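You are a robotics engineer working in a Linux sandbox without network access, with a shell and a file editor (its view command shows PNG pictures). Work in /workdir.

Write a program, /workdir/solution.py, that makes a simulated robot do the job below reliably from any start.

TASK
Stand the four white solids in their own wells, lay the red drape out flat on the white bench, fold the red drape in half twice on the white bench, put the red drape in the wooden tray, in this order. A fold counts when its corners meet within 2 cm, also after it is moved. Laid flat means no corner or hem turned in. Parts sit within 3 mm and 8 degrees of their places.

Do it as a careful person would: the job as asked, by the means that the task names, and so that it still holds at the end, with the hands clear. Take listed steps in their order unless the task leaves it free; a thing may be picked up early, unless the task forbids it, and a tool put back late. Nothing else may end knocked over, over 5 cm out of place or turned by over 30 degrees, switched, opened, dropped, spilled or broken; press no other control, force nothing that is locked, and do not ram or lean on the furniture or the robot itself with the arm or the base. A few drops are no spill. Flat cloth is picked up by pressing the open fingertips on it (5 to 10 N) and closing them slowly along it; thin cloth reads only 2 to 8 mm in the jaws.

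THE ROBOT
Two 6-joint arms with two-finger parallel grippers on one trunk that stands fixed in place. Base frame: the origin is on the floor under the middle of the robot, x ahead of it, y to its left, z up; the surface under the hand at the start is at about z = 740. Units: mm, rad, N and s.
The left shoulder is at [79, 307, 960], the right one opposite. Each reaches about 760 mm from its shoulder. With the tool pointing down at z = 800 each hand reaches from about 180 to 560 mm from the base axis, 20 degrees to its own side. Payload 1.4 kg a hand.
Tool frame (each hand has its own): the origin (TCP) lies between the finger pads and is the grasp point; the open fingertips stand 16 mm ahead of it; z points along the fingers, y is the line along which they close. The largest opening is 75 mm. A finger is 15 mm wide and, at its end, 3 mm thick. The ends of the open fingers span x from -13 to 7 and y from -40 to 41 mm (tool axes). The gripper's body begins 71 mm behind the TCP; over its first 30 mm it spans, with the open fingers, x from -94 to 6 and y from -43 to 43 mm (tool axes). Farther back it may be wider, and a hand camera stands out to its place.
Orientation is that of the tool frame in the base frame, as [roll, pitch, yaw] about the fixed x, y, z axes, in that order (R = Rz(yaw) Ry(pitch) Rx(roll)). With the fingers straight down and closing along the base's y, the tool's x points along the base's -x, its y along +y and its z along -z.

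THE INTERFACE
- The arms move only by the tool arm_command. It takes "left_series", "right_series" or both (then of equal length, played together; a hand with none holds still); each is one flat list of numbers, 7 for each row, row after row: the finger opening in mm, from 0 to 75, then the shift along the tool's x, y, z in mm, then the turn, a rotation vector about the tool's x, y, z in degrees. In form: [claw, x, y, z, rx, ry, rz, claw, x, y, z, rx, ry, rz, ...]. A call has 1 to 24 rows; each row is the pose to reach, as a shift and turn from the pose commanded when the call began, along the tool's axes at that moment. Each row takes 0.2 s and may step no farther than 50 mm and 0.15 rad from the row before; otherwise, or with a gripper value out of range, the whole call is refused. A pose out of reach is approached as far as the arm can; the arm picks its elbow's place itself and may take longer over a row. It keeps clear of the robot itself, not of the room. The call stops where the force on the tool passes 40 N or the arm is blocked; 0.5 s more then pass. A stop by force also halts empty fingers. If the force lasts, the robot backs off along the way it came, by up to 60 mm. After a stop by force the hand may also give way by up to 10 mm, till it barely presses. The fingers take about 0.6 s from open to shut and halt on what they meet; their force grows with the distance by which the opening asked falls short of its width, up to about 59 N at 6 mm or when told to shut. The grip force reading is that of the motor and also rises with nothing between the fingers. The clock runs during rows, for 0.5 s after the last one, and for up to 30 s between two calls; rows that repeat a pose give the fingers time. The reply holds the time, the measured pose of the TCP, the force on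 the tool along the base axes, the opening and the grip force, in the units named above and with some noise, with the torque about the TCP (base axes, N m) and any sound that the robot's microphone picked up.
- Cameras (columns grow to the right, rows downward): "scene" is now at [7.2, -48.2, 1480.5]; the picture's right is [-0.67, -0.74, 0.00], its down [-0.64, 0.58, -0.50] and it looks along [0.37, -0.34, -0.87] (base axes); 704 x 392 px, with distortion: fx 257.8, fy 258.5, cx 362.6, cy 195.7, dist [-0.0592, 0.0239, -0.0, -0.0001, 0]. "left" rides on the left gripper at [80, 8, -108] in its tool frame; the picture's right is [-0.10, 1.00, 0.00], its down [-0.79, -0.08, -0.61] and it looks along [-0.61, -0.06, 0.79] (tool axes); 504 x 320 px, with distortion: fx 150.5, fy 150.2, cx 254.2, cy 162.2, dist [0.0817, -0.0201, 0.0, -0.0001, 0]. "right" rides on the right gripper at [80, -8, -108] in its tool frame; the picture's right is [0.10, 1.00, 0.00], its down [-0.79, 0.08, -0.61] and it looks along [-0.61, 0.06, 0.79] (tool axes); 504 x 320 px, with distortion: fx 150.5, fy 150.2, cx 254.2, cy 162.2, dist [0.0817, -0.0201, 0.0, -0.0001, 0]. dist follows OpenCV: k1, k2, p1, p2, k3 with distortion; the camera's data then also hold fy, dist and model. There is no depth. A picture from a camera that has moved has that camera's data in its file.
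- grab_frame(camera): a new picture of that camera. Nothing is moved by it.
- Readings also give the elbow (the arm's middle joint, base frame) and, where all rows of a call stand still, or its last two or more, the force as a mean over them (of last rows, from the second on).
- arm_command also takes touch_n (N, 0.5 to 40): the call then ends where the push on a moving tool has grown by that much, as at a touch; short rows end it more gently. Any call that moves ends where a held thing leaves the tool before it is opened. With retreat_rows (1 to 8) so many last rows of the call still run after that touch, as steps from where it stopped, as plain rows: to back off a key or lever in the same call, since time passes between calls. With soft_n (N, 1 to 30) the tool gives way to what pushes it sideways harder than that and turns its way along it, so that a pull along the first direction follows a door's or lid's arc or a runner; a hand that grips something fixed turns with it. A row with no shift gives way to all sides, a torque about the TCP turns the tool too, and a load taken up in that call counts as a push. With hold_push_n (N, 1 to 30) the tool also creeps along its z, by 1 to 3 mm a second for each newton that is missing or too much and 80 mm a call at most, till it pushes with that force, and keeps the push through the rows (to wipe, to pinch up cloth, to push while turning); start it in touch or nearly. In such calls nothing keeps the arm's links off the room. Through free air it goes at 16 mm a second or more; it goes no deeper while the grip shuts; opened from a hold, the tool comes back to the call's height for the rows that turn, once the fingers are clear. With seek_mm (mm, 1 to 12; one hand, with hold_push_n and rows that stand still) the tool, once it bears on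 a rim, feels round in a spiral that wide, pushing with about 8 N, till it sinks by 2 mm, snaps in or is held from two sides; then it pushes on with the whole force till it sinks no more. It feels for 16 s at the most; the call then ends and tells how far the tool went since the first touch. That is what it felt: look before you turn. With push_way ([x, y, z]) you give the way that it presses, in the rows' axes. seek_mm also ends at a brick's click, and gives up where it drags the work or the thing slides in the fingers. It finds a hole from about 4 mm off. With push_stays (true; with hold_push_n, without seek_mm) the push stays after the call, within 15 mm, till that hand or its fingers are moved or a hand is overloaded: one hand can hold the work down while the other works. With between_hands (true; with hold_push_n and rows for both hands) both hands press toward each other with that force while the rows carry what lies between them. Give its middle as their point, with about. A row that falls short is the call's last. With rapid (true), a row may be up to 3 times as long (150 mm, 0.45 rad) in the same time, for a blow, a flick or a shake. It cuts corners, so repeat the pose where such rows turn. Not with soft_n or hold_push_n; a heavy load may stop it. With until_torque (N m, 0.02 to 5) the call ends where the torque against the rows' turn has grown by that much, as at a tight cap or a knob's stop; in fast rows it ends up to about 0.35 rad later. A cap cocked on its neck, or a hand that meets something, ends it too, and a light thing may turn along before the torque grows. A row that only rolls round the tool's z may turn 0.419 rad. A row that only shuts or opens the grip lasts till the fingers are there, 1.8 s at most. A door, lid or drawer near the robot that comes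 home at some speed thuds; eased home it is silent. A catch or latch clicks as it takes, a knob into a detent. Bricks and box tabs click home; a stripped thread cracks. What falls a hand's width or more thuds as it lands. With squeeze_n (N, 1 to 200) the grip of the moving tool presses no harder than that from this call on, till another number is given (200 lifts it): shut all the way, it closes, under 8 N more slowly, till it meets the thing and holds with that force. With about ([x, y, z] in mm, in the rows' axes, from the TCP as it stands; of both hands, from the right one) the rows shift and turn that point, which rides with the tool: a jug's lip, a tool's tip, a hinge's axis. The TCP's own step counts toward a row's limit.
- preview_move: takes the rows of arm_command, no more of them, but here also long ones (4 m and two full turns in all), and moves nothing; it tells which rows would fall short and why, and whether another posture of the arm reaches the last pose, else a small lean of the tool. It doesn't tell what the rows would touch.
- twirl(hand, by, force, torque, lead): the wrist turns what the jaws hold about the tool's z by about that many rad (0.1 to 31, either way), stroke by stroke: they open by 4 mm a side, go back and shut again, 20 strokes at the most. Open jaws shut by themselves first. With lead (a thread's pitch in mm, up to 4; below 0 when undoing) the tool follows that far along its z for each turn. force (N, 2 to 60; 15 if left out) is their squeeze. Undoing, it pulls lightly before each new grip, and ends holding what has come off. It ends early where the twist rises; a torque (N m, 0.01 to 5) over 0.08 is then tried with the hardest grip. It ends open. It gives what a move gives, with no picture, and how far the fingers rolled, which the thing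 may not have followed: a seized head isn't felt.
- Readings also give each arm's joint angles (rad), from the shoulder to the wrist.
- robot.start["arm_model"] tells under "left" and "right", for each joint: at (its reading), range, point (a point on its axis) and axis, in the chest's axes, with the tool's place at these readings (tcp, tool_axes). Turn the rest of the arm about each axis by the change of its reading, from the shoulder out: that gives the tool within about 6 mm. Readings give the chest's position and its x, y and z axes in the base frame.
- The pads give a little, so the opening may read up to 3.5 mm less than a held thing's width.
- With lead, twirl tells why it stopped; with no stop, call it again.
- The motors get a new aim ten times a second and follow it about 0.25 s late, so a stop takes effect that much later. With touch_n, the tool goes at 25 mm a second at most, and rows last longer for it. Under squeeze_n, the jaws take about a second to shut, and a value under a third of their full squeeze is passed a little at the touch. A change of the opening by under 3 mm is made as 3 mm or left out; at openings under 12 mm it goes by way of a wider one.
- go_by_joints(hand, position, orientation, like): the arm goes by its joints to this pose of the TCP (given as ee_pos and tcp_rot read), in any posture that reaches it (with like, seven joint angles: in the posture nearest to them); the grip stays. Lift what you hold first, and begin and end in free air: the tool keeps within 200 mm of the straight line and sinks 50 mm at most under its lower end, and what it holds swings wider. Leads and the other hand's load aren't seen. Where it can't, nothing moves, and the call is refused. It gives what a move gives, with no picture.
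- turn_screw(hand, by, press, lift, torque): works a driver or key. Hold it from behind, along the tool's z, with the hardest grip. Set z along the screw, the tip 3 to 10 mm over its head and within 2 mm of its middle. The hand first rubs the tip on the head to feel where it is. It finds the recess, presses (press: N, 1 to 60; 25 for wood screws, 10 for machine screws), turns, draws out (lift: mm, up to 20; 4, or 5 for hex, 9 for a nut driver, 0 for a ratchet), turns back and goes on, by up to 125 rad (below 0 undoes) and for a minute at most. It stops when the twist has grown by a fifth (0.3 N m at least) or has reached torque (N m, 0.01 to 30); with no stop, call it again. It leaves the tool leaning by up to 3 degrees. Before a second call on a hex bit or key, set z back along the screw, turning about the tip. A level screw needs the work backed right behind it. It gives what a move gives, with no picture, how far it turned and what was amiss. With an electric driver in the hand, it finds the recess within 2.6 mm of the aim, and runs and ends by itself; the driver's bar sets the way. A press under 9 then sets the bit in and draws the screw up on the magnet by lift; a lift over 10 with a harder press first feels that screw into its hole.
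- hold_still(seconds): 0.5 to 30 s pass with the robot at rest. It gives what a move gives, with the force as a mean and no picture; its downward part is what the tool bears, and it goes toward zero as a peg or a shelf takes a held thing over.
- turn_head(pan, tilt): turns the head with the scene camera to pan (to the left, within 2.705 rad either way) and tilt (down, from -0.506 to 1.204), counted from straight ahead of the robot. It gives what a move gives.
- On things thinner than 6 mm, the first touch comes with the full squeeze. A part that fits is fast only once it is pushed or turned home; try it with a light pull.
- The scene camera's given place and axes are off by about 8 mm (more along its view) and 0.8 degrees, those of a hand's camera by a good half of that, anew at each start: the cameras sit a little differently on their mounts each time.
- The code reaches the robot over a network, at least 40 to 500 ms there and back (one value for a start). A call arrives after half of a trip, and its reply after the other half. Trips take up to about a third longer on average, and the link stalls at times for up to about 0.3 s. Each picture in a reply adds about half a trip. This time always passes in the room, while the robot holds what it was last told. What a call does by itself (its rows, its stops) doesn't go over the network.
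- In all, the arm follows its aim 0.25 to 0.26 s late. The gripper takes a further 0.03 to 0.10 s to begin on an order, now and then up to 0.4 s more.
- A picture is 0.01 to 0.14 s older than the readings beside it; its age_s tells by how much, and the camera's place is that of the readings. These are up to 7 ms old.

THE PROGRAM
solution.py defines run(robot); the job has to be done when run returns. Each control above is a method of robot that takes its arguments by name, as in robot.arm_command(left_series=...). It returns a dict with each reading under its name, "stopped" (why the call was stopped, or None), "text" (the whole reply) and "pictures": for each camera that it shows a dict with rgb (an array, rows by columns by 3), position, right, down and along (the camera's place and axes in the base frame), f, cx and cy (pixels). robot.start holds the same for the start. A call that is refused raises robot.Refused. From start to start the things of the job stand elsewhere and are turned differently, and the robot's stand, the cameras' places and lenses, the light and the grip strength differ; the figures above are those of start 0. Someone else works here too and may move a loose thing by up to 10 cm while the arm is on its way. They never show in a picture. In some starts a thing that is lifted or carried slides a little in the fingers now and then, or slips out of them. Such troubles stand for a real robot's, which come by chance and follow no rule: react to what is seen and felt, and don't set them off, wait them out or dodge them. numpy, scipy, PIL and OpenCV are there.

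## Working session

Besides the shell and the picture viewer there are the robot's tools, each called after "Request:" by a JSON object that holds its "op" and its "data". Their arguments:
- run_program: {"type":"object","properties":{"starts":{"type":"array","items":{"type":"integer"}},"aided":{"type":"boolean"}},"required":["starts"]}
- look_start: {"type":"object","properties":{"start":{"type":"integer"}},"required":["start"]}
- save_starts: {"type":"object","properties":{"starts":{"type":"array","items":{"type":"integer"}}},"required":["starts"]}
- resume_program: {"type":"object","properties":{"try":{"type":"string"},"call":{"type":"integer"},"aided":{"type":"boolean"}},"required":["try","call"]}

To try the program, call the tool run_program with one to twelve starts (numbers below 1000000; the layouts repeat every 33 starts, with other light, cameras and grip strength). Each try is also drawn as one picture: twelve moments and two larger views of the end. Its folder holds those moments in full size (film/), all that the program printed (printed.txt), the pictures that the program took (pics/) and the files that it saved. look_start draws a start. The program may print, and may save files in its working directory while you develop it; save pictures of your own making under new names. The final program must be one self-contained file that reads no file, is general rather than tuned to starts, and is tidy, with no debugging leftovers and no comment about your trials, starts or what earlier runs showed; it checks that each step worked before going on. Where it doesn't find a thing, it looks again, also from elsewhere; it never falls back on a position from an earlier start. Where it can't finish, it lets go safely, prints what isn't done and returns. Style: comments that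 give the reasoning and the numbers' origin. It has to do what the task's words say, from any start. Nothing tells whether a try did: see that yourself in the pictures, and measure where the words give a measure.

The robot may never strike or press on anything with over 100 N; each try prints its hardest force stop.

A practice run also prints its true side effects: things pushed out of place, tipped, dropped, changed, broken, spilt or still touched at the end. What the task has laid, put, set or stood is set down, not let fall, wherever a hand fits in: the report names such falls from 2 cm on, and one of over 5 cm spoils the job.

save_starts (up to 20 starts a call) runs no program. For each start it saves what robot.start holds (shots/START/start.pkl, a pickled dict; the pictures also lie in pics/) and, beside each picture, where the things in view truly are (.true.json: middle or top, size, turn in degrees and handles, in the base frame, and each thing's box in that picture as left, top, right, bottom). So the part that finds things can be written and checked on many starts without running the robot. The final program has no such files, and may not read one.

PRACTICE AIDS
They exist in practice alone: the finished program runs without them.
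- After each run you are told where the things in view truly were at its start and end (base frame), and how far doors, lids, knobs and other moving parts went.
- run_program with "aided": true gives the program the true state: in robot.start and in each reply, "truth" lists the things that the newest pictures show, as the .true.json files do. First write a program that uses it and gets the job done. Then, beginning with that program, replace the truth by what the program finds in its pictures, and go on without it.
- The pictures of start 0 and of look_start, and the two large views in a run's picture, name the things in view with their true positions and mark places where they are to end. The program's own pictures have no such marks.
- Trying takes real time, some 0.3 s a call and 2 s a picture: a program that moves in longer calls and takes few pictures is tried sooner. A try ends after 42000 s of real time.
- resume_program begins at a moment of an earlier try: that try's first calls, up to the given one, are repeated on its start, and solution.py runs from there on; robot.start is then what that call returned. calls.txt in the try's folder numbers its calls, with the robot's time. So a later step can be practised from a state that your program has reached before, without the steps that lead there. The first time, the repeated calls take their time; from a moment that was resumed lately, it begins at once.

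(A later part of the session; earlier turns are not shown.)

Request:
{"op": "run_program", "data": {"starts": [212,213,214,215,216,217,218,219,220,221,222,223]}}

```text
start 212: the program ran to its end; ended at 2759 s after 1284 calls; force stops 0; side effects: none; picture: runs/176_start212/film.png
truly, at the start (base frame, mm): wooden holder middle [497.0, 415.0, 752.0], turned -136.0 degrees; white cube middle [238.0, 416.0, 770.0], turned -89.0 degrees; white cylinder middle [307.0, 362.0, 780.0], turned 14.0 degrees; white six-sided prism middle [333.0, 531.0, 779.0], turned 101.0 degrees; white ball middle [236.0, 500.0, 774.0], turned -89.0 degrees; red drape middle [458.0, 135.0, 761.0], its own corners [[477.0, 160.0, 740.0], [384.0, 229.0, 741.0], [453.0, 72.0, 742.0], [552.0, 55.0, 741.0]], 21% lying open; drape tray top [330.0, -174.0, 745.0], turned -79.0 degrees; parts board middle [277.0, 458.0, 747.0], turned -89.0 degrees; wooden tray middle [330.0, -174.0, 754.0], turned -79.0 degrees
truly, at the end (base frame, mm): wooden holder middle [495.0, 415.0, 752.0], turned -136.0 degrees; white cube middle [496.0, 469.0, 770.0], turned 44.0 degrees; white cylinder middle [548.0, 414.0, 783.0], turned 78.0 degrees; white six-sided prism middle [494.0, 362.0, 779.0], turned 44.0 degrees; white ball middle [441.0, 416.0, 781.0], turned -119.0 degrees; red drape middle [341.0, -182.0, 748.0], its own corners [[448.0, -261.0, 746.0], [429.0, -266.0, 760.0], [442.0, -263.0, 749.0], [447.0, -262.0, 747.0]], 26% lying open; white bench top [496.0, 140.0, 740.0], turned 90.0 degrees; drape tray top [326.0, -175.0, 745.0], turned -79.0 degrees; parts board middle [276.0, 459.0, 747.0], turned -89.0 degrees
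The solids sit in their wells.
Lay 1: 21% of the drape lies open.
Lay 2, by a hem: 72% of the drape lies open.
The drape lies flat, with sides of [389. 393. 388. 392.] mm.
The fold's sides are off by 6 mm, its corners by [4. 4. 3. 5.] mm.
The fold's sides are off by 9 mm, its corners by [ 5.  2.  5. 12.] mm.
The fold's sides are off by 11 mm, its corners by [6. 4. 1. 9.] mm.
Laying the drape out again: the corners of the fold do not meet.
Lay 4: 26% of the drape lies open.
Lay 5: 57% of the drape lies open.
Lay 6: 52% of the drape lies open.
Lay 7: 74% of the drape lies open.
Lay 8: 60% of the drape lies open.
Lay 9: 62% of the drape lies open.
Lay 10: 61% of the drape lies open.
Lay 11, by a hem: 64% of the drape lies open.
Lay 12: 82% of the drape lies open.
Lay 13: 54% of the drape lies open.
Lay 14: 54% of the drape lies open.
Lay 15: 61% of the drape lies open.
Lay 16, by a hem: 67% of the drape lies open.
Lay 17: 90% of the drape lies open.
Lay 18: 61% of the drape lies open.
Lay 19: 55% of the drape lies open.
Lay 20: 59% of the drape lies open.
Lay 21: 59% of the drape lies open.
Lay 22, by a hem: 81% of the drape lies open.
Lay 23: 79% of the drape lies open.
Lay 24, by a hem: 68% of the drape lies open.
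Lay 25: 96% of the drape lies open.
Lay 26, by a hem: 70% of the drape lies open.
The drape lies flat, with sides of [383. 392. 387. 394.] mm.
The fold's sides are off by 4 mm, its corners by [ 4.  4. -0.  3.] mm.
The fold's sides are off by 2 mm, its corners by [3. 1. 4. 5.] mm.
The fold's sides are off by 9 mm, its corners by [8. 2. 1. 6.] mm.
All steps are done.

start 213: the program ran to its end; ended at 964 s after 489 calls; force stops 0; side effects: none; picture: runs/176_start213/film.png
truly, at the start (base frame, mm): wooden holder middle [507.0, 439.0, 752.0], turned 53.0 degrees; white cube middle [227.0, 448.0, 770.0], turned -78.0 degrees; white cylinder middle [305.0, 464.0, 783.0], turned -78.0 degrees; white six-sided prism middle [288.0, 546.0, 779.0], turned -78.0 degrees; white ball middle [210.0, 530.0, 774.0], turned -78.0 degrees; red drape middle [419.0, 212.0, 762.0], its own corners [[450.0, 242.0, 741.0], [333.0, 298.0, 741.0], [423.0, 146.0, 741.0], [508.0, 136.0, 761.0]], 22% lying open; drape tray top [359.0, -166.0, 745.0], turned -107.0 degrees; wooden tray middle [359.0, -166.0, 754.0], turned -107.0 degrees; parts board middle [258.0, 497.0, 747.0], turned -78.0 degrees
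truly, at the end (base frame, mm): wooden holder middle [505.0, 439.0, 752.0], turned 52.0 degrees; white cube middle [511.0, 386.0, 770.0], turned -37.0 degrees; white cylinder middle [451.0, 433.0, 783.0], turned -85.0 degrees; white six-sided prism middle [498.0, 492.0, 779.0], turned -129.0 degrees; white ball middle [558.0, 446.0, 781.0], turned -92.0 degrees; red drape middle [357.0, -162.0, 748.0], its own corners [[437.0, -265.0, 747.0], [435.0, -265.0, 752.0], [433.0, -272.0, 746.0], [435.0, -271.0, 746.0]], 26% lying open; white bench top [496.0, 190.0, 740.0], turned 90.0 degrees; drape tray top [350.0, -166.0, 745.0], turned -105.0 degrees; parts board middle [258.0, 496.0, 747.0], turned -78.0 degrees
The solids sit in their wells.
Lay 1: 22% of the drape lies open.
Lay 2, by a hem: 67% of the drape lies open.
The drape lies flat, with sides of [380. 378. 390. 389.] mm.
The fold's sides are off by 6 mm, its corners by [4. 4. 4. 1.] mm.
The fold's sides are off by 5 mm, its corners by [3. 9. 4. 6.] mm.
The fold's sides are off by 8 mm, its corners by [7. 9. 3. 5.] mm.
All steps are done.

start 214: the program ran to its end; ended at 3540 s after 1589 calls; force stops 0; side effects: none; picture: runs/176_start214/film.png
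truly, at the start (base frame, mm): wooden holder middle [631.0, -21.0, 752.0], turned 172.0 degrees; white cube middle [394.0, 101.0, 770.0], turned -137.0 degrees; white cylinder middle [422.0, 34.0, 783.0], turned -104.0 degrees; white six-sided prism middle [490.0, 91.0, 779.0], turned -134.0 degrees; white ball middle [455.0, 159.0, 774.0], turned -137.0 degrees; red drape middle [338.0, -218.0, 759.0], its own corners [[376.0, -208.0, 741.0], [336.0, -94.0, 741.0], [301.0, -280.0, 741.0], [411.0, -329.0, 744.0]], 25% lying open; white bench top [414.0, -287.0, 740.0], turned 45.0 degrees; parts board middle [452.0, 101.0, 747.0], turned -137.0 degrees; wooden tray middle [46.0, -465.0, 754.0], turned -122.0 degrees
truly, at the end (base frame, mm): wooden holder middle [621.0, -11.0, 752.0], turned 178.0 degrees; white cube middle [660.0, 26.0, 770.0], turned -92.0 degrees; white cylinder middle [658.0, -50.0, 783.0], turned -108.0 degrees; white six-sided prism middle [582.0, -47.0, 779.0], turned -65.0 degrees; white ball middle [585.0, 29.0, 781.0], turned -142.0 degrees; red drape middle [48.0, -466.0, 748.0], its own corners [[171.0, -434.0, 749.0], [188.0, -445.0, 746.0], [184.0, -445.0, 747.0], [136.0, -433.0, 748.0]], 27% lying open; white bench top [414.0, -287.0, 740.0], turned 45.0 degrees; drape tray top [51.0, -472.0, 745.0], turned -122.0 degrees; wooden tray middle [51.0, -472.0, 754.0], turned -122.0 degrees
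Looking from where the left arm stopped: left hand out of reach, approached as far as the arm can: row 15 (row 15: the arm would meet the robot's body; short by 38.0 mm and 0.105 rad)
Looking from where the left arm stopped: left hand out of reach, approached as far as the arm can: row 1 (row 1: the arm would meet the robot's body; short by 22.0 mm and 0.122 rad)
The solids sit in their wells.
Lay 1: 25% of the drape lies open.
Lay 2: 59% of the drape lies open.
Lay 3, by a hem: 58% of the drape lies open.
Lay 4: 92% of the drape lies open.
Lay 5: 70% of the drape lies open.
Lay 6, by a hem: 70% of the drape lies open.
Lay 7: 100% of the drape lies open.
Lay 8: 72% of the drape lies open.
Lay 9, by a hem: 72% of the drape lies open.
The drape lies flat, with sides of [389. 397. 395. 390.] mm.
The fold's sides are off by 5 mm, its corners by [ 8.  3.  2. -1.] mm.
The fold's sides are off by 69 mm, its corners by [ 3. -1.  0.  5.] mm.
Laying the drape out again: the corners of the fold do not meet.
Lay 11: 31% of the drape lies open.
Taking the drape anew: the drape has slipped from the fingers.
Lay 12: 16% of the drape lies open.
Lay 13: 42% of the drape lies open.
Lay 14: 55% of the drape lies open.
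Lay 15: 76% of the drape lies open.
Lay 16, by a hem: 76% of the drape lies open.
The drape lies flat, with sides of [395. 395. 386. 387.] mm.
The fold's sides are off by 6 mm, its corners by [1. 1. 2. 4.] mm.
The fold's sides are off by 45 mm, its corners by [ 1.  1.  1. -3.] mm.
Laying the drape out again: the corners of the fold do not meet.
Lay 18: 30% of the drape lies open.
Lay 19: 33% of the drape lies open.
Lay 20: 43% of the drape lies open.
Lay 21: 24% of the drape lies open.
Lay 22: 50% of the drape lies open.
Lay 23: 49% of the drape lies open.
Lay 24: 62% of the drape lies open.
Lay 25: 64% of the drape lies open.
Lay 26: 66% of the drape lies open.
Lay 27: 69% of the drape lies open.
Lay 28: 68% of the drape lies open.
Lay 29: 81% of the drape lies open.
Lay 30, by a hem: 82% of the drape lies open.
Lay 31: 99% of the drape lies open.
Lay 32: 68% of the drape lies open.
Lay 33, by a hem: 68% of the drape lies open.
The drape lies flat, with sides of [392. 389. 380. 392.] mm.
The fold's sides are off by 11 mm, its corners by [5. 7. 6. 4.] mm.
The fold's sides are off by 7 mm, its corners by [3. 9. 1. 4.] mm.
The fold's sides are off by 8 mm, its corners by [3. 8. 3. 3.] mm.
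All steps are done.

start 215: the program ran to its end; ended at 1015 s after 515 calls; force stops 0; side effects: none; picture: runs/176_start215/film.png
truly, at the start (base frame, mm): wooden holder middle [519.0, 490.0, 752.0], turned -80.0 degrees; white cube middle [237.0, 444.0, 770.0], turned -16.0 degrees; white cylinder middle [310.0, 382.0, 780.0], turned -139.0 degrees; white six-sided prism middle [355.0, 456.0, 776.0], turned 164.0 degrees; white ball middle [346.0, 527.0, 772.0], turned -108.0 degrees; red drape middle [449.0, 74.0, 763.0], its own corners [[497.0, 111.0, 741.0], [377.0, 179.0, 741.0], [445.0, 47.0, 747.0], [540.0, -10.0, 751.0]], 21% lying open; white bench top [496.0, 140.0, 740.0], turned 90.0 degrees; drape tray top [364.0, -207.0, 745.0], turned -72.0 degrees; parts board middle [268.0, 490.0, 747.0], turned -102.0 degrees; wooden tray middle [364.0, -207.0, 754.0], turned -72.0 degrees
truly, at the end (base frame, mm): wooden holder middle [517.0, 488.0, 752.0], turned -79.0 degrees; white cube middle [473.0, 517.0, 770.0], turned -169.0 degrees; white cylinder middle [547.0, 533.0, 783.0], turned -54.0 degrees; white six-sided prism middle [562.0, 458.0, 779.0], turned -138.0 degrees; white ball middle [488.0, 443.0, 781.0], turned -48.0 degrees; red drape middle [374.0, -208.0, 747.0], its own corners [[494.0, -271.0, 750.0], [492.0, -267.0, 748.0], [493.0, -268.0, 747.0], [491.0, -268.0, 746.0]], 26% lying open; white bench top [496.0, 140.0, 740.0], turned 90.0 degrees; drape tray top [365.0, -201.0, 745.0], turned -72.0 degrees; parts board middle [268.0, 490.0, 747.0], turned -102.0 degrees
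The solids sit in their wells.
Lay 1: 20% of the drape lies open.
Lay 2, by a hem: 54% of the drape lies open.
Lay 3: 95% of the drape lies open.
Lay 4, by a hem: 69% of the drape lies open.
The drape lies flat, with sides of [394. 396. 393. 399.] mm.
The fold's sides are off by 8 mm, its corners by [6. 1. 4. 4.] mm.
The fold's sides are off by 5 mm, its corners by [5. 4. 4. 1.] mm.
The fold's sides are off by 6 mm, its corners by [9. 3. 4. 1.] mm.
All steps are done.

start 216: the program ran to its end; ended at 3221 s after 1466 calls; force stops 0; side effects: none; picture: runs/176_start216/film.png
truly, at the start (base frame, mm): wooden holder middle [511.0, 462.0, 752.0], turned -76.0 degrees; white cube middle [238.0, 426.0, 770.0], turned -97.0 degrees; white cylinder middle [315.0, 430.0, 783.0], turned 41.0 degrees; white six-sided prism middle [346.0, 511.0, 779.0], turned 51.0 degrees; white ball middle [191.0, 599.0, 764.0], turned 53.0 degrees; red drape middle [382.0, 139.0, 759.0], its own corners [[387.0, 181.0, 741.0], [291.0, 236.0, 741.0], [379.0, 73.0, 742.0], [488.0, 47.0, 741.0]], 22% lying open; white bench top [496.0, 190.0, 740.0], turned 90.0 degrees; drape tray top [371.0, -126.0, 745.0], turned -88.0 degrees; wooden tray middle [371.0, -126.0, 754.0], turned -88.0 degrees; parts board middle [282.0, 463.0, 747.0], turned -97.0 degrees
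truly, at the end (base frame, mm): wooden holder middle [508.0, 461.0, 752.0], turned -77.0 degrees; white cube middle [463.0, 491.0, 770.0], turned 103.0 degrees; white cylinder middle [537.0, 508.0, 783.0], turned 0.0 degrees; white six-sided prism middle [554.0, 434.0, 779.0], turned 44.0 degrees; white ball middle [480.0, 416.0, 781.0], turned 98.0 degrees; red drape middle [374.0, -141.0, 748.0], its own corners [[471.0, -236.0, 747.0], [470.0, -232.0, 747.0], [465.0, -232.0, 754.0], [445.0, -227.0, 765.0]], 25% lying open; white bench top [496.0, 190.0, 740.0], turned 90.0 degrees; drape tray top [365.0, -125.0, 745.0], turned -86.0 degrees; parts board middle [282.0, 463.0, 747.0], turned -97.0 degrees
Looking for the cube again: it has slipped out.
Looking for the cube again: the fingers read 0 mm on it.
The solids sit in their wells.
Lay 1: 22% of the drape lies open.
Lay 2: 64% of the drape lies open.
Lay 3: 55% of the drape lies open.
Lay 4: 70% of the drape lies open.
Lay 5, by a hem: 83% of the drape lies open.
Lay 6: 98% of the drape lies open.
Lay 7, by a hem: 70% of the drape lies open.
The drape lies flat, with sides of [397. 394. 391. 395.] mm.
The fold's sides are off by 7 mm, its corners by [5. 4. 3. 7.] mm.
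The fold's sides are off by 5 mm, its corners by [3. 3. 3. 9.] mm.
The fold's sides are off by 11 mm, its corners by [12.  3.  8.  8.] mm.
Laying the drape out again: the corners of the fold do not meet.
Lay 9: 27% of the drape lies open.
Lay 10: 37% of the drape lies open.
Lay 11: 71% of the drape lies open.
Lay 12: 73% of the drape lies open.
Lay 13: 71% of the drape lies open.
Lay 14, by a hem: 83% of the drape lies open.
Lay 15: 99% of the drape lies open.
Lay 16, by a hem: 73% of the drape lies open.
Lay 17: 100% of the drape lies open.
Lay 18, by a hem: 72% of the drape lies open.
The drape lies flat, with sides of [389. 394. 390. 398.] mm.
The fold's sides are off by 13 mm, its corners by [14. 15.  5.  6.] mm.
Laying the drape out again: the corners of the fold do not meet.
Lay 20: 49% of the drape lies open.
Lay 21, by a hem: 87% of the drape lies open.
The drape lies flat, with sides of [385. 392. 382. 400.] mm.
The fold's sides are off by 8 mm, its corners by [4. 6. 5. 6.] mm.
The fold's sides are off by 8 mm, its corners by [ 4.  1.  6. 13.] mm.
The fold's sides are off by 10 mm, its corners by [4. 4. 3. 4.] mm.
All steps are done.

start 217: the program ran to its end; ended at 3345 s after 1453 calls; force stops 0; side effects: none; picture: runs/176_start217/film.png
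truly, at the start (base frame, mm): wooden holder middle [459.0, 532.0, 752.0], turned -99.0 degrees; white cube middle [215.0, 409.0, 770.0], turned -93.0 degrees; white cylinder middle [295.0, 404.0, 783.0], turned -93.0 degrees; white six-sided prism middle [299.0, 508.0, 779.0], turned 129.0 degrees; white ball middle [220.0, 493.0, 774.0], turned -93.0 degrees; red drape middle [421.0, 164.0, 759.0], its own corners [[463.0, 191.0, 741.0], [356.0, 266.0, 741.0], [408.0, 133.0, 743.0], [510.0, 80.0, 741.0]], 22% lying open; white bench top [496.0, 140.0, 740.0], turned 90.0 degrees; drape tray top [342.0, -145.0, 745.0], turned -87.0 degrees; wooden tray middle [342.0, -145.0, 754.0], turned -87.0 degrees; parts board middle [258.0, 448.0, 747.0], turned -93.0 degrees
truly, at the end (base frame, mm): wooden holder middle [459.0, 532.0, 752.0], turned -98.0 degrees; white cube middle [426.0, 574.0, 770.0], turned 82.0 degrees; white cylinder middle [502.0, 563.0, 783.0], turned -127.0 degrees; white six-sided prism middle [491.0, 489.0, 779.0], turned 82.0 degrees; white ball middle [415.0, 499.0, 781.0], turned -103.0 degrees; red drape middle [353.0, -151.0, 748.0], its own corners [[453.0, -240.0, 748.0], [451.0, -235.0, 757.0], [452.0, -237.0, 752.0], [454.0, -236.0, 752.0]], 26% lying open; white bench top [496.0, 140.0, 740.0], turned 90.0 degrees; drape tray top [345.0, -148.0, 745.0], turned -86.0 degrees; parts board middle [258.0, 447.0, 747.0], turned -93.0 degrees
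The solids sit in their wells.
Lay 1: 22% of the drape lies open.
Lay 2: 43% of the drape lies open.
Lay 3: 62% of the drape lies open.
Lay 4, by a hem: 73% of the drape lies open.
Lay 5, by a hem: 95% of the drape lies open.
The drape lies flat, with sides of [389. 375. 391. 397.] mm.
The fold's sides are off by 14 mm, its corners by [ 2.  3.  7. 15.] mm.
Laying the drape out again: the corners of the fold do not meet.
Lay 7: 50% of the drape lies open.
Lay 8, by a hem: 90% of the drape lies open.
The drape lies flat, with sides of [391. 394. 391. 391.] mm.
The fold's sides are off by 7 mm, its corners by [ 2.  2.  5. 15.] mm.
Laying the drape out again: the corners of the fold do not meet.
Lay 10: 50% of the drape lies open.
Lay 11: 52% of the drape lies open.
Lay 12, by a hem: 55% of the drape lies open.
The drape lies flat, with sides of [397. 396. 389. 389.] mm.
The fold's sides are off by 10 mm, its corners by [6. 3. 4. 3.] mm.
The fold's sides are off by 82 mm, its corners by [-1.  3.  4.  0.] mm.
Laying the drape out again: the corners of the fold do not meet.
Lay 14: 34% of the drape lies open.
Lay 15: 33% of the drape lies open.
Lay 16: 46% of the drape lies open.
Lay 17, by a hem: 91% of the drape lies open.
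The drape lies flat, with sides of [393. 393. 385. 396.] mm.
The fold's sides are off by 5 mm, its corners by [3. 5. 2. 6.] mm.
The fold's sides are off by 38 mm, its corners by [ 4. -0.  7.  0.] mm.
Laying the drape out again: the corners of the fold do not meet.
Lay 19: 29% of the drape lies open.
Lay 20: 48% of the drape lies open.
Lay 21: 61% of the drape lies open.
Lay 22: 68% of the drape lies open.
Lay 23, by a hem: 81% of the drape lies open.
The drape lies flat, with sides of [393. 392. 391. 388.] mm.
The fold's sides are off by 6 mm, its corners by [2. 2. 2. 3.] mm.
The fold's sides are off by 6 mm, its corners by [4. 0. 3. 7.] mm.
The fold's sides are off by 5 mm, its corners by [5. 2. 2. 3.] mm.
All steps are done.

start 218: the program ran to its end; ended at 1199 s after 565 calls; force stops 0; side effects: none; picture: runs/176_start218/film.png
truly, at the start (base frame, mm): wooden holder middle [631.0, -84.0, 752.0], turned 132.0 degrees; white cube middle [442.0, 113.0, 770.0], turned -123.0 degrees; white cylinder middle [521.0, 65.0, 783.0], turned -149.0 degrees; white six-sided prism middle [581.0, 191.0, 775.0], turned 76.0 degrees; white ball middle [487.0, 184.0, 774.0], turned -123.0 degrees; red drape middle [388.0, -148.0, 759.0], its own corners [[426.0, -140.0, 741.0], [390.0, -20.0, 741.0], [356.0, -201.0, 741.0], [439.0, -265.0, 741.0]], 23% lying open; white bench top [450.0, -252.0, 740.0], turned 45.0 degrees; wooden tray middle [120.0, -465.0, 754.0], turned -136.0 degrees; parts board middle [498.0, 127.0, 747.0], turned -123.0 degrees
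truly, at the end (base frame, mm): wooden holder middle [631.0, -81.0, 752.0], turned 137.0 degrees; white cube middle [684.0, -79.0, 770.0], turned -133.0 degrees; white cylinder middle [633.0, -134.0, 783.0], turned -152.0 degrees; white six-sided prism middle [578.0, -82.0, 779.0], turned 13.0 degrees; white ball middle [630.0, -27.0, 781.0], turned -115.0 degrees; red drape middle [136.0, -465.0, 747.0], its own corners [[266.0, -475.0, 749.0], [269.0, -476.0, 750.0], [265.0, -469.0, 746.0], [269.0, -471.0, 747.0]], 26% lying open; white bench top [450.0, -252.0, 740.0], turned 45.0 degrees; drape tray top [122.0, -464.0, 745.0], turned -136.0 degrees; wooden tray middle [122.0, -464.0, 754.0], turned -136.0 degrees
The solids sit in their wells.
Lay 1: 23% of the drape lies open.
Lay 2: 60% of the drape lies open.
Lay 3, by a hem: 60% of the drape lies open.
The drape lies flat, with sides of [391. 396. 390. 383.] mm.
The fold's sides are off by 9 mm, its corners by [4. 9. 4. 2.] mm.
The fold's sides are off by 5 mm, its corners by [8. 4. 4. 5.] mm.
Looking again: the fingers got no cloth.
The fold's sides are off by 14 mm, its corners by [9. 4. 4. 3.] mm.
All steps are done.

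start 219: the program ran to its end; ended at 2048 s after 912 calls; force stops 0; side effects: none; picture: runs/176_start219/film.png
truly, at the start (base frame, mm): wooden holder middle [526.0, 472.0, 752.0], turned -5.0 degrees; white cube middle [250.0, 425.0, 770.0], turned -76.0 degrees; white cylinder middle [328.0, 444.0, 783.0], turned -76.0 degrees; white six-sided prism middle [300.0, 514.0, 779.0], turned -121.0 degrees; white ball middle [230.0, 506.0, 774.0], turned -76.0 degrees; red drape middle [376.0, 95.0, 760.0], its own corners [[393.0, 128.0, 741.0], [284.0, 193.0, 741.0], [386.0, 21.0, 741.0], [491.0, 45.0, 741.0]], 23% lying open; white bench top [496.0, 140.0, 740.0], turned 90.0 degrees; drape tray top [385.0, -135.0, 745.0], turned -86.0 degrees; wooden tray middle [385.0, -135.0, 754.0], turned -86.0 degrees; parts board middle [279.0, 475.0, 747.0], turned -76.0 degrees
truly, at the end (base frame, mm): wooden holder middle [524.0, 472.0, 752.0], turned -4.0 degrees; white cube middle [483.0, 436.0, 770.0], turned -94.0 degrees; white cylinder middle [488.0, 512.0, 783.0], turned -87.0 degrees; white six-sided prism middle [565.0, 507.0, 779.0], turned -124.0 degrees; white ball middle [559.0, 431.0, 781.0], turned -149.0 degrees; red drape middle [411.0, -146.0, 748.0], its own corners [[502.0, -242.0, 747.0], [501.0, -243.0, 748.0], [500.0, -241.0, 749.0], [503.0, -240.0, 746.0]], 25% lying open; white bench top [496.0, 140.0, 740.0], turned 90.0 degrees; drape tray top [393.0, -137.0, 745.0], turned -86.0 degrees; parts board middle [277.0, 475.0, 747.0], turned -76.0 degrees
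The solids sit in their wells.
Lay 1: 23% of the drape lies open.
Lay 2: 56% of the drape lies open.
Lay 3: 72% of the drape lies open.
Lay 4, by a hem: 80% of the drape lies open.
Lay 5: 95% of the drape lies open.
Lay 6, by a hem: 71% of the drape lies open.
The drape lies flat, with sides of [391. 388. 382. 393.] mm.
The fold's sides are off by 5 mm, its corners by [3. 2. 3. 5.] mm.
The fold's sides are off by 5 mm, its corners by [5. 3. 4. 5.] mm.
Looking again: the fingers got no cloth.
The fold's sides are off by 31 mm, its corners by [ 6. -1.  8. 12.] mm.
Laying the drape out again: the corners of the fold do not meet.
Lay 8: 22% of the drape lies open.
Lay 9: 59% of the drape lies open.
Lay 10, by a hem: 72% of the drape lies open.
The drape lies flat, with sides of [387. 391. 385. 388.] mm.
The fold's sides are off by 7 mm, its corners by [9. 4. 2. 2.] mm.
The fold's sides are off by 3 mm, its corners by [4. 2. 3. 7.] mm.
The fold's sides are off by 5 mm, its corners by [4. 4. 4. 4.] mm.
All steps are done.

start 220: the program ran to its end; ended at 1103 s after 553 calls; force stops 0; side effects: none; picture: runs/176_start220/film.png
truly, at the start (base frame, mm): wooden holder middle [509.0, 374.0, 752.0], turned 46.0 degrees; white cube middle [259.0, 423.0, 770.0], turned -74.0 degrees; white cylinder middle [346.0, 413.0, 783.0], turned -16.0 degrees; white six-sided prism middle [316.0, 492.0, 779.0], turned 1.0 degrees; white ball middle [216.0, 537.0, 772.0], turned 27.0 degrees; red drape middle [343.0, 108.0, 761.0], its own corners [[361.0, 133.0, 741.0], [255.0, 196.0, 741.0], [350.0, 43.0, 741.0], [438.0, 59.0, 741.0]], 20% lying open; white bench top [496.0, 140.0, 740.0], turned 90.0 degrees; drape tray top [378.0, -130.0, 745.0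], turned -105.0 degrees; parts board middle [286.0, 475.0, 747.0], turned -74.0 degrees; wooden tray middle [378.0, -130.0, 754.0], turned -105.0 degrees
truly, at the end (base frame, mm): wooden holder middle [507.0, 374.0, 752.0], turned 45.0 degrees; white cube middle [507.0, 320.0, 770.0], turned 47.0 degrees; white cylinder middle [453.0, 374.0, 783.0], turned -26.0 degrees; white six-sided prism middle [506.0, 427.0, 779.0], turned -15.0 degrees; white ball middle [561.0, 374.0, 781.0], turned -124.0 degrees; red drape middle [387.0, -150.0, 748.0], its own corners [[448.0, -269.0, 749.0], [441.0, -256.0, 762.0], [450.0, -267.0, 746.0], [449.0, -267.0, 748.0]], 26% lying open; white bench top [496.0, 140.0, 740.0], turned 90.0 degrees; drape tray top [381.0, -136.0, 745.0], turned -104.0 degrees; parts board middle [286.0, 475.0, 747.0], turned -74.0 degrees
The solids sit in their wells.
Lay 1: 20% of the drape lies open.
Lay 2: 59% of the drape lies open.
Lay 3: 70% of the drape lies open.
Lay 4: 71% of the drape lies open.
Lay 5: 68% of the drape lies open.
Lay 6, by a hem: 78% of the drape lies open.
The drape lies flat, with sides of [391. 393. 391. 392.] mm.
The fold's sides are off by 9 mm, its corners by [10.  6.  3.  5.] mm.
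The fold's sides are off by 3 mm, its corners by [3. 1. 3. 5.] mm.
The fold's sides are off by 11 mm, its corners by [ 5.  1. -1.  1.] mm.
All steps are done.

start 221: the program ran to its end; ended at 1088 s after 539 calls; force stops 0; side effects: none; picture: runs/176_start221/film.png
truly, at the start (base frame, mm): wooden holder middle [517.0, 447.0, 752.0], turned 69.0 degrees; white cube middle [240.0, 467.0, 770.0], turned -31.0 degrees; white cylinder middle [323.0, 466.0, 783.0], turned -126.0 degrees; white six-sided prism middle [340.0, 559.0, 779.0], turned -58.0 degrees; white ball middle [235.0, 555.0, 774.0], turned -98.0 degrees; red drape middle [447.0, 237.0, 757.0], its own corners [[488.0, 272.0, 741.0], [378.0, 354.0, 741.0], [435.0, 191.0, 741.0], [576.0, 165.0, 741.0]], 25% lying open; white bench top [496.0, 190.0, 740.0], turned 90.0 degrees; drape tray top [411.0, -214.0, 745.0], turned -92.0 degrees; parts board middle [269.0, 508.0, 747.0], turned -98.0 degrees; wooden tray middle [411.0, -214.0, 754.0], turned -92.0 degrees
truly, at the end (base frame, mm): wooden holder middle [515.0, 446.0, 752.0], turned 68.0 degrees; white cube middle [535.0, 396.0, 770.0], turned -23.0 degrees; white cylinder middle [465.0, 424.0, 783.0], turned -131.0 degrees; white six-sided prism middle [494.0, 495.0, 779.0], turned -112.0 degrees; white ball middle [564.0, 467.0, 781.0], turned -138.0 degrees; red drape middle [429.0, -216.0, 747.0], its own corners [[528.0, -303.0, 750.0], [536.0, -299.0, 747.0], [533.0, -300.0, 746.0], [524.0, -308.0, 746.0]], 26% lying open; white bench top [496.0, 190.0, 740.0], turned 90.0 degrees; drape tray top [410.0, -216.0, 745.0], turned -91.0 degrees; parts board middle [269.0, 508.0, 747.0], turned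 -98.0 degrees
The solids sit in their wells.
Lay 1: 25% of the drape lies open.
Lay 2: 64% of the drape lies open.
Lay 3: 64% of the drape lies open.
Lay 4, by a hem: 84% of the drape lies open.
The drape lies flat, with sides of [397. 393. 391. 398.] mm.
The fold's sides are off by 5 mm, its corners by [2. 2. 2. 1.] mm.
The fold's sides are off by 8 mm, its corners by [1. 4. 2. 7.] mm.
Looking again: the fingers got no cloth.
The fold's sides are off by 5 mm, its corners by [2. 6. 4. 6.] mm.
All steps are done.

start 222: the program ran to its end; ended at 3936 s after 1723 calls; force stops 0; side effects: none; picture: runs/176_start222/film.png
truly, at the start (base frame, mm): wooden holder middle [662.0, -125.0, 752.0], turned -28.0 degrees; white cube middle [512.0, 66.0, 770.0], turned 73.0 degrees; white cylinder middle [580.0, 27.0, 783.0], turned -96.0 degrees; white six-sided prism middle [602.0, 105.0, 779.0], turned -24.0 degrees; white ball middle [491.0, -36.0, 764.0], turned 113.0 degrees; red drape middle [409.0, -275.0, 758.0], its own corners [[452.0, -276.0, 741.0], [420.0, -153.0, 742.0], [374.0, -276.0, 741.0], [434.0, -417.0, 741.0]], 23% lying open; white bench top [450.0, -322.0, 740.0], turned 45.0 degrees; wooden tray middle [93.0, -464.0, 754.0], turned -133.0 degrees; parts board middle [532.0, 65.0, 747.0], turned -121.0 degrees
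truly, at the end (base frame, mm): wooden holder middle [682.0, -121.0, 752.0], turned -25.0 degrees; white cube middle [631.0, -139.0, 770.0], turned 63.0 degrees; white cylinder middle [663.0, -70.0, 783.0], turned -115.0 degrees; white six-sided prism middle [731.0, -102.0, 779.0], turned -84.0 degrees; white ball middle [700.0, -172.0, 781.0], turned 115.0 degrees; red drape middle [432.0, -275.0, 742.0], its own corners [[615.0, -450.0, 741.0], [274.0, -459.0, 751.0], [234.0, -96.0, 741.0], [579.0, -120.0, 741.0]], 92% lying open; white bench top [450.0, -322.0, 740.0], turned 45.0 degrees; drape tray top [93.0, -482.0, 745.0], turned -133.0 degrees; wooden tray middle [93.0, -482.0, 754.0], turned -133.0 degrees
Putting the six-sided prism back: its well is out of reach now.
The solids sit in their wells.
Lay 1: 22% of the drape lies open.
Lay 2: 30% of the drape lies open.
Lay 3: 48% of the drape lies open.
Lay 4: 57% of the drape lies open.
Lay 5: 63% of the drape lies open.
Lay 6: 78% of the drape lies open.
Lay 7, by a hem: 78% of the drape lies open.
Lay 8: 90% of the drape lies open.
Lay 9: 70% of the drape lies open.
Lay 10, by a hem: 70% of the drape lies open.
Lay 11: 99% of the drape lies open.
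Lay 12: 68% of the drape lies open.
Lay 13, by a hem: 68% of the drape lies open.
Lay 14: 98% of the drape lies open.
Lay 15: 71% of the drape lies open.
Lay 16, by a hem: 71% of the drape lies open.
The drape lies flat, with sides of [390. 393. 392. 392.] mm.
The fold's sides are off by 7 mm, its corners by [6. 5. 5. 6.] mm.
The fold's sides are off by 7 mm, its corners by [5. 3. 4. 8.] mm.
The fold's sides are off by 18 mm, its corners by [9. 6. 5. 4.] mm.
Laying the drape out again: the corners of the fold do not meet.
Lay 18: 15% of the drape lies open.
Lay 19: 24% of the drape lies open.
Lay 20: 26% of the drape lies open.
Lay 21: 37% of the drape lies open.
Lay 22: 81% of the drape lies open.
Lay 23, by a hem: 82% of the drape lies open.
Lay 24: 87% of the drape lies open.
Lay 25: 73% of the drape lies open.
Lay 26, by a hem: 73% of the drape lies open.
Lay 27: 99% of the drape lies open.
Lay 28: 67% of the drape lies open.
Lay 29, by a hem: 67% of the drape lies open.
The drape lies flat, with sides of [394. 395. 396. 384.] mm.
The fold's sides are off by 12 mm, its corners by [17.  4.  4.  2.] mm.
Laying the drape out again: the corners of the fold do not meet.
Lay 31: 50% of the drape lies open.
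Lay 32: 55% of the drape lies open.
Lay 33, by a hem: 63% of the drape lies open.
Lay 34: 97% of the drape lies open.
Lay 35: 70% of the drape lies open.
Lay 36, by a hem: 70% of the drape lies open.
The drape lies flat, with sides of [387. 396. 393. 396.] mm.
The fold's sides are off by 5 mm, its corners by [ 5. 15.  4.  3.] mm.
Laying the drape out again: the corners of the fold do not meet.
Lay 38: 49% of the drape lies open.
Lay 39: 89% of the drape lies open.
Lay 40, by a hem: 98% of the drape lies open.
Giving this up: the drape would not lie flat.
Not done: lay the drape out flat; fold the drape twice; put the drape in the tray.

start 223: the program ran to its end; ended at 1051 s after 497 calls; force stops 0; side effects: none; picture: runs/176_start223/film.png
truly, at the start (base frame, mm): wooden holder middle [505.0, 603.0, 752.0], turned -71.0 degrees; white cube middle [228.0, 540.0, 770.0], turned -98.0 degrees; white cylinder middle [324.0, 528.0, 783.0], turned -11.0 degrees; white six-sided prism middle [328.0, 617.0, 779.0], turned -44.0 degrees; white ball middle [239.0, 623.0, 774.0], turned -98.0 degrees; red drape middle [363.0, 263.0, 761.0], its own corners [[378.0, 292.0, 741.0], [272.0, 344.0, 741.0], [380.0, 200.0, 741.0], [453.0, 199.0, 741.0]], 22% lying open; white bench top [496.0, 240.0, 740.0], turned 90.0 degrees; drape tray top [343.0, -56.0, 745.0], turned -91.0 degrees; wooden tray middle [343.0, -56.0, 754.0], turned -91.0 degrees; parts board middle [273.0, 576.0, 747.0], turned -98.0 degrees
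truly, at the end (base frame, mm): wooden holder middle [503.0, 603.0, 752.0], turned -71.0 degrees; white cube middle [454.0, 628.0, 770.0], turned 19.0 degrees; white cylinder middle [527.0, 652.0, 783.0], turned -31.0 degrees; white six-sided prism middle [550.0, 580.0, 779.0], turned -71.0 degrees; white ball middle [479.0, 555.0, 781.0], turned 126.0 degrees; red drape middle [363.0, -63.0, 747.0], its own corners [[463.0, -155.0, 750.0], [457.0, -154.0, 750.0], [458.0, -146.0, 746.0], [460.0, -148.0, 746.0]], 26% lying open; white bench top [496.0, 240.0, 740.0], turned 90.0 degrees; drape tray top [352.0, -57.0, 745.0], turned -90.0 degrees; parts board middle [271.0, 578.0, 747.0], turned -97.0 degrees
The solids sit in their wells.
Lay 1: 23% of the drape lies open.
Lay 2: 58% of the drape lies open.
Lay 3, by a hem: 59% of the drape lies open.
The drape lies flat, with sides of [382. 388. 390. 389.] mm.
The fold's sides are off by 5 mm, its corners by [2. 2. 3. 7.] mm.
The fold's sides are off by 10 mm, its corners by [4. 4. 4. 3.] mm.
The fold's sides are off by 7 mm, its corners by [8. 4. 1. 1.] mm.
All steps are done.
```

```bash
cd /workdir
cat src/88_stow.py; for s in 212 214 216 220; do ls runs/176_start$s/pics | grep png | tail -24 | tr '\n' ' '; echo; done
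```

```text
# --------------------------------------------------------- stowing the drape

BERTH = TRAY.across / 2 + 60 + HALF / 2  # from the tray's middle to the packet's; the slanted fingers need the 60 mm
TRAY_FLOOR = 5.0
OVER_RIM = 48.0  # the tray's rim is 28 mm high
DRAWN_TO = -66.0  # where the fingertips end on the tray's axis, when the packet is in its middle
SCOOPED = 20.0  # how far the lower fingers slide, from 17 mm before the outline; farther, they roll the fold over


def lip_grips(hands, ends, kind=Scoop, tray=None):
    """Grips on the two pleats by which the last fold was made, given the fold's ends; they still stand up as lips."""
    return hands.pair(*zip(middle_pleats(*ends, (Pleat.margin, MARGIN), kind)), tray=tray)


class Stowing:
    """The last step: both hands draw the packet by its last fold over the tray's rim.

    Hung up, it would fall apart, and drawn by one hand, its top layer creeps. The hands only work
    side by side toward the robot, so the packet is slid away and the tray is shifted in front of it.
    """

    def __init__(self, hands, yaw):
        self.cell, self.hands, self.yaw = hands.cell, hands, yaw
        self.in_vain = []  # where the packet has been lined up and could not be gripped

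    def quad(self, yaw):
        quad = Quad(Outline(self.cell.glance()), yaw)
        self.yaw = heading(quad.middles[3] - quad.middles[1])
        return quad

    def faced(self, tray, yaw):
        """The tray's frame on the bench, with the axis that is nearest to yaw as its x."""
        return tray.at(at_height(tray.p, BENCH_Z), rz(yaw + wrap(tray.yaw - yaw, np.pi / 2)))

    def is_workable(self, frame, tray):
        """Whether both hands get at the packet before a tray that stands so, and at the tray's near side."""
        lip = BERTH - HALF / 2
        stations = (lip + 20, -10, Scoop), (lip + 20, 20, Scoop), (lip - 4, -20, Scoop), (DRAWN_TO + 10, 0, MiddlePleat)
        return all(lip_grips(self.hands, frame.place(np.array([[x, y + HALF / 2, 0], [x, y - HALF / 2, 0]])),
                             kind, tray)
                   for x, y, kind in stations)

    def plan(self, start):
        """Where the tray and the holder are to stand, and where the packet is to lie."""
        cell, plans = self.cell, []
        for x, y, yaw in itertools.product(range(315, 391, 15), range(-400, 101, 25), np.radians(range(-20, 31, 5))):
            turn = wrap(yaw - cell.tray.yaw, np.pi / 2)
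            tray = cell.tray.at([x, y, cell.tray.p[2]], rz(turn) @ cell.tray.R)
            packet = PACKET.at(at_height(tray.p + BERTH * level(yaw), BENCH_Z), rz(yaw))
            reach = norm((near_hem(packet) - [arm.shoulder for arm in cell.arms])[:, :2]).max()
            cost = ((norm(tray.p - cell.tray.p) + norm(packet.p - start.p)) / 150 + abs(turn) / 0.5
                    + crowding(cell, packet, tray) + 3 * pinched(x - 310, 25) + 3 * pinched(LAY_REACH - reach, 70)
                    + 10 * sum(norm(packet.p - p) < 40 for p in self.in_vain))
            plans += [(cost, tray, packet)] * bool(cost < np.inf)
        for _, tray, packet in sorted(plans, key=first):
            way = [packet.at(packet.p + t * (start.p - packet.p), rz(packet.yaw + t * (start.yaw - packet.yaw)))
                   for t in (0.0, 0.25, 0.5, 0.75)]
            cell.heap = cell.heap.at(at_height(packet.p, cell.heap.p[2]), packet.R)  # by the time the tray moves
            if (all(room_round(thing, way) > 10 for thing in (cell.tray, cell.board))
                    and cell.edge_gap(packet.place(packet.corners)).min() > 10 and can_slide(cell, cell.tray, tray)
                    and self.is_workable(self.faced(tray, packet.yaw), tray) and cell.shift_plan(cell.tray, tray)[0] > 0
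                    and self.hands.slide_plan(start.p, packet.p, packet.yaw - start.yaw)):
                holder = nearest_place(cell, cell.holder, 120,
                                       lambda goal: room_round(goal, way) > ROOM / (1 + 2 * (goal is cell.holder)))
                if holder:
                    print("   berth", tray.p[:2], packet.p[:2], round(np.degrees(packet.yaw)), (holder.p - cell.holder.p)[:2])  # dev
                    return tray, holder, packet
        raise Failed("there is no room to draw the drape into the tray")

    def line_up(self, quad):
        cell, (tray, holder, packet) = self.cell, self.plan(PACKET.at(quad.p, rz(self.yaw)))
        cell.shift(cell.holder, holder)
        if norm(packet.p - quad.p) > 15 or abs(packet.yaw - self.yaw) > 0.1:
            self.hands.slide(quad.outline, quad.p, packet.p, packet.yaw - self.yaw)
            quad = self.quad(packet.yaw)
        if norm(packet.p - quad.p) < 30 and abs(packet.yaw - self.yaw) < 0.2:
            cell.shift(cell.tray, tray.at(tray.p + (quad.p - packet.p) * [1, 1, 0]))

    def pull(self, quad, grips, frame):
        cell, hands = self.cell, self.hands
        hands.approach(grips, quad.outline)
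        trace(cell, "over", frame, False)  # dev
        hands.scoop(grips, SCOOPED)
        trace(cell, "clasped", frame, cell.right)  # dev
        span, axis = norm(grips[0].pinch.p - grips[1].pinch.p), frame.R[:, 0]
        hands.carry({grip.arm: [grip.pinch.p + 5 * axis + 20 * UP, grip.pinch.p - 8 * axis + 38 * UP]
                     for grip in grips}, step=10, rest=0)
        trace(cell, "lifted", frame, False)  # dev
        hands.carry(hands.abreast(frame, span, (140, OVER_RIM), (DRAWN_TO + 40, OVER_RIM - 6),
                                  (DRAWN_TO, TRAY_FLOOR + 20)),
                    rz(frame.yaw - self.yaw), step=14)
        trace(cell, "drawn", frame, False)  # dev
        self.yaw = frame.yaw
        hands.release(-axis, 26, [-14 * axis + 18 * UP])

    def run(self):
        cell, centred = self.cell, False
        for _ in range(9):
            quad = self.quad(self.yaw)
            frame = self.faced(cell.tray, self.yaw)
            ahead, aside, _ = (quad.p - frame.p) @ frame.R
            show(quad.outline.view, [cell.tray], "stow"); trace(cell, "stow", frame, False); print("   ahead %.0f aside %.0f turn %.2f" % (ahead, aside, self.yaw - frame.yaw)); keep(cell, site=(SHEET.p, SHEET.R), yaw=self.yaw)  # dev
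            if max(abs(ahead), abs(aside)) < TRAY.across / 2:
                if centred or abs((quad.outline.points - frame.p) @ frame.R)[:, :2].max() < TRAY.across / 2:
                    # The free corners lie at the far right, where one that has turned in blunts the outline.
                    return check_fold(quad, HALF, 18.0, [18, 18, 18, 8])
                # Some of it lies on the rim.
                self.hands.slide(quad.outline, quad.p, frame.p, frame.yaw - self.yaw)
                centred = True
                continue
            if -15 < ahead - BERTH < 25 and abs(aside) < 25 and abs(self.yaw - frame.yaw) < 0.2:
                grips = lip_grips(self.hands, quad.corners[1:3])
                if grips:
                    self.pull(quad, grips, frame)
                    continue
                self.in_vain.append(quad.p)
            self.line_up(quad)
        raise Failed("the drape would not lie within the tray")
832_right.png 844_scene.png 851_scene.png 855_left.png 856_right.png 870_scene.png 877_scene.png 881_left.png 882_right.png 894_scene.png 901_scene.png 905_left.png 906_right.png 918_scene.png 925_scene.png 929_left.png 930_right.png 949_scene.png 956_scene.png 960_left.png 961_right.png 987_scene.png 991_left.png 992_right.png 
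889_right.png 892_right.png 895_right.png 898_scene.png 902_left.png 903_right.png 906_left.png 907_right.png 910_left.png 911_right.png 934_scene.png 935_scene.png 939_left.png 940_right.png 950_scene.png 951_scene.png 955_left.png 956_right.png 959_left.png 960_right.png 963_left.png 964_right.png 969_scene.png 997_scene.png 
817_right.png 834_scene.png 841_scene.png 845_left.png 846_right.png 857_scene.png 864_scene.png 868_left.png 869_right.png 884_scene.png 891_scene.png 895_left.png 896_right.png 921_scene.png 945_scene.png 948_left.png 956_left.png 963_left.png 967_left.png 968_right.png 980_scene.png 987_scene.png 991_left.png 992_right.png 
489_left.png 490_right.png 493_left.png 494_right.png 520_scene.png 521_scene.png 525_right.png 535_scene.png 537_right.png 548_right.png 551_scene.png 555_left.png 556_right.png 569_scene.png 570_scene.png 573_left.png 582_left.png 585_scene.png 586_scene.png 589_left.png 591_left.png 593_left.png 595_left.png 597_scene.png 
```

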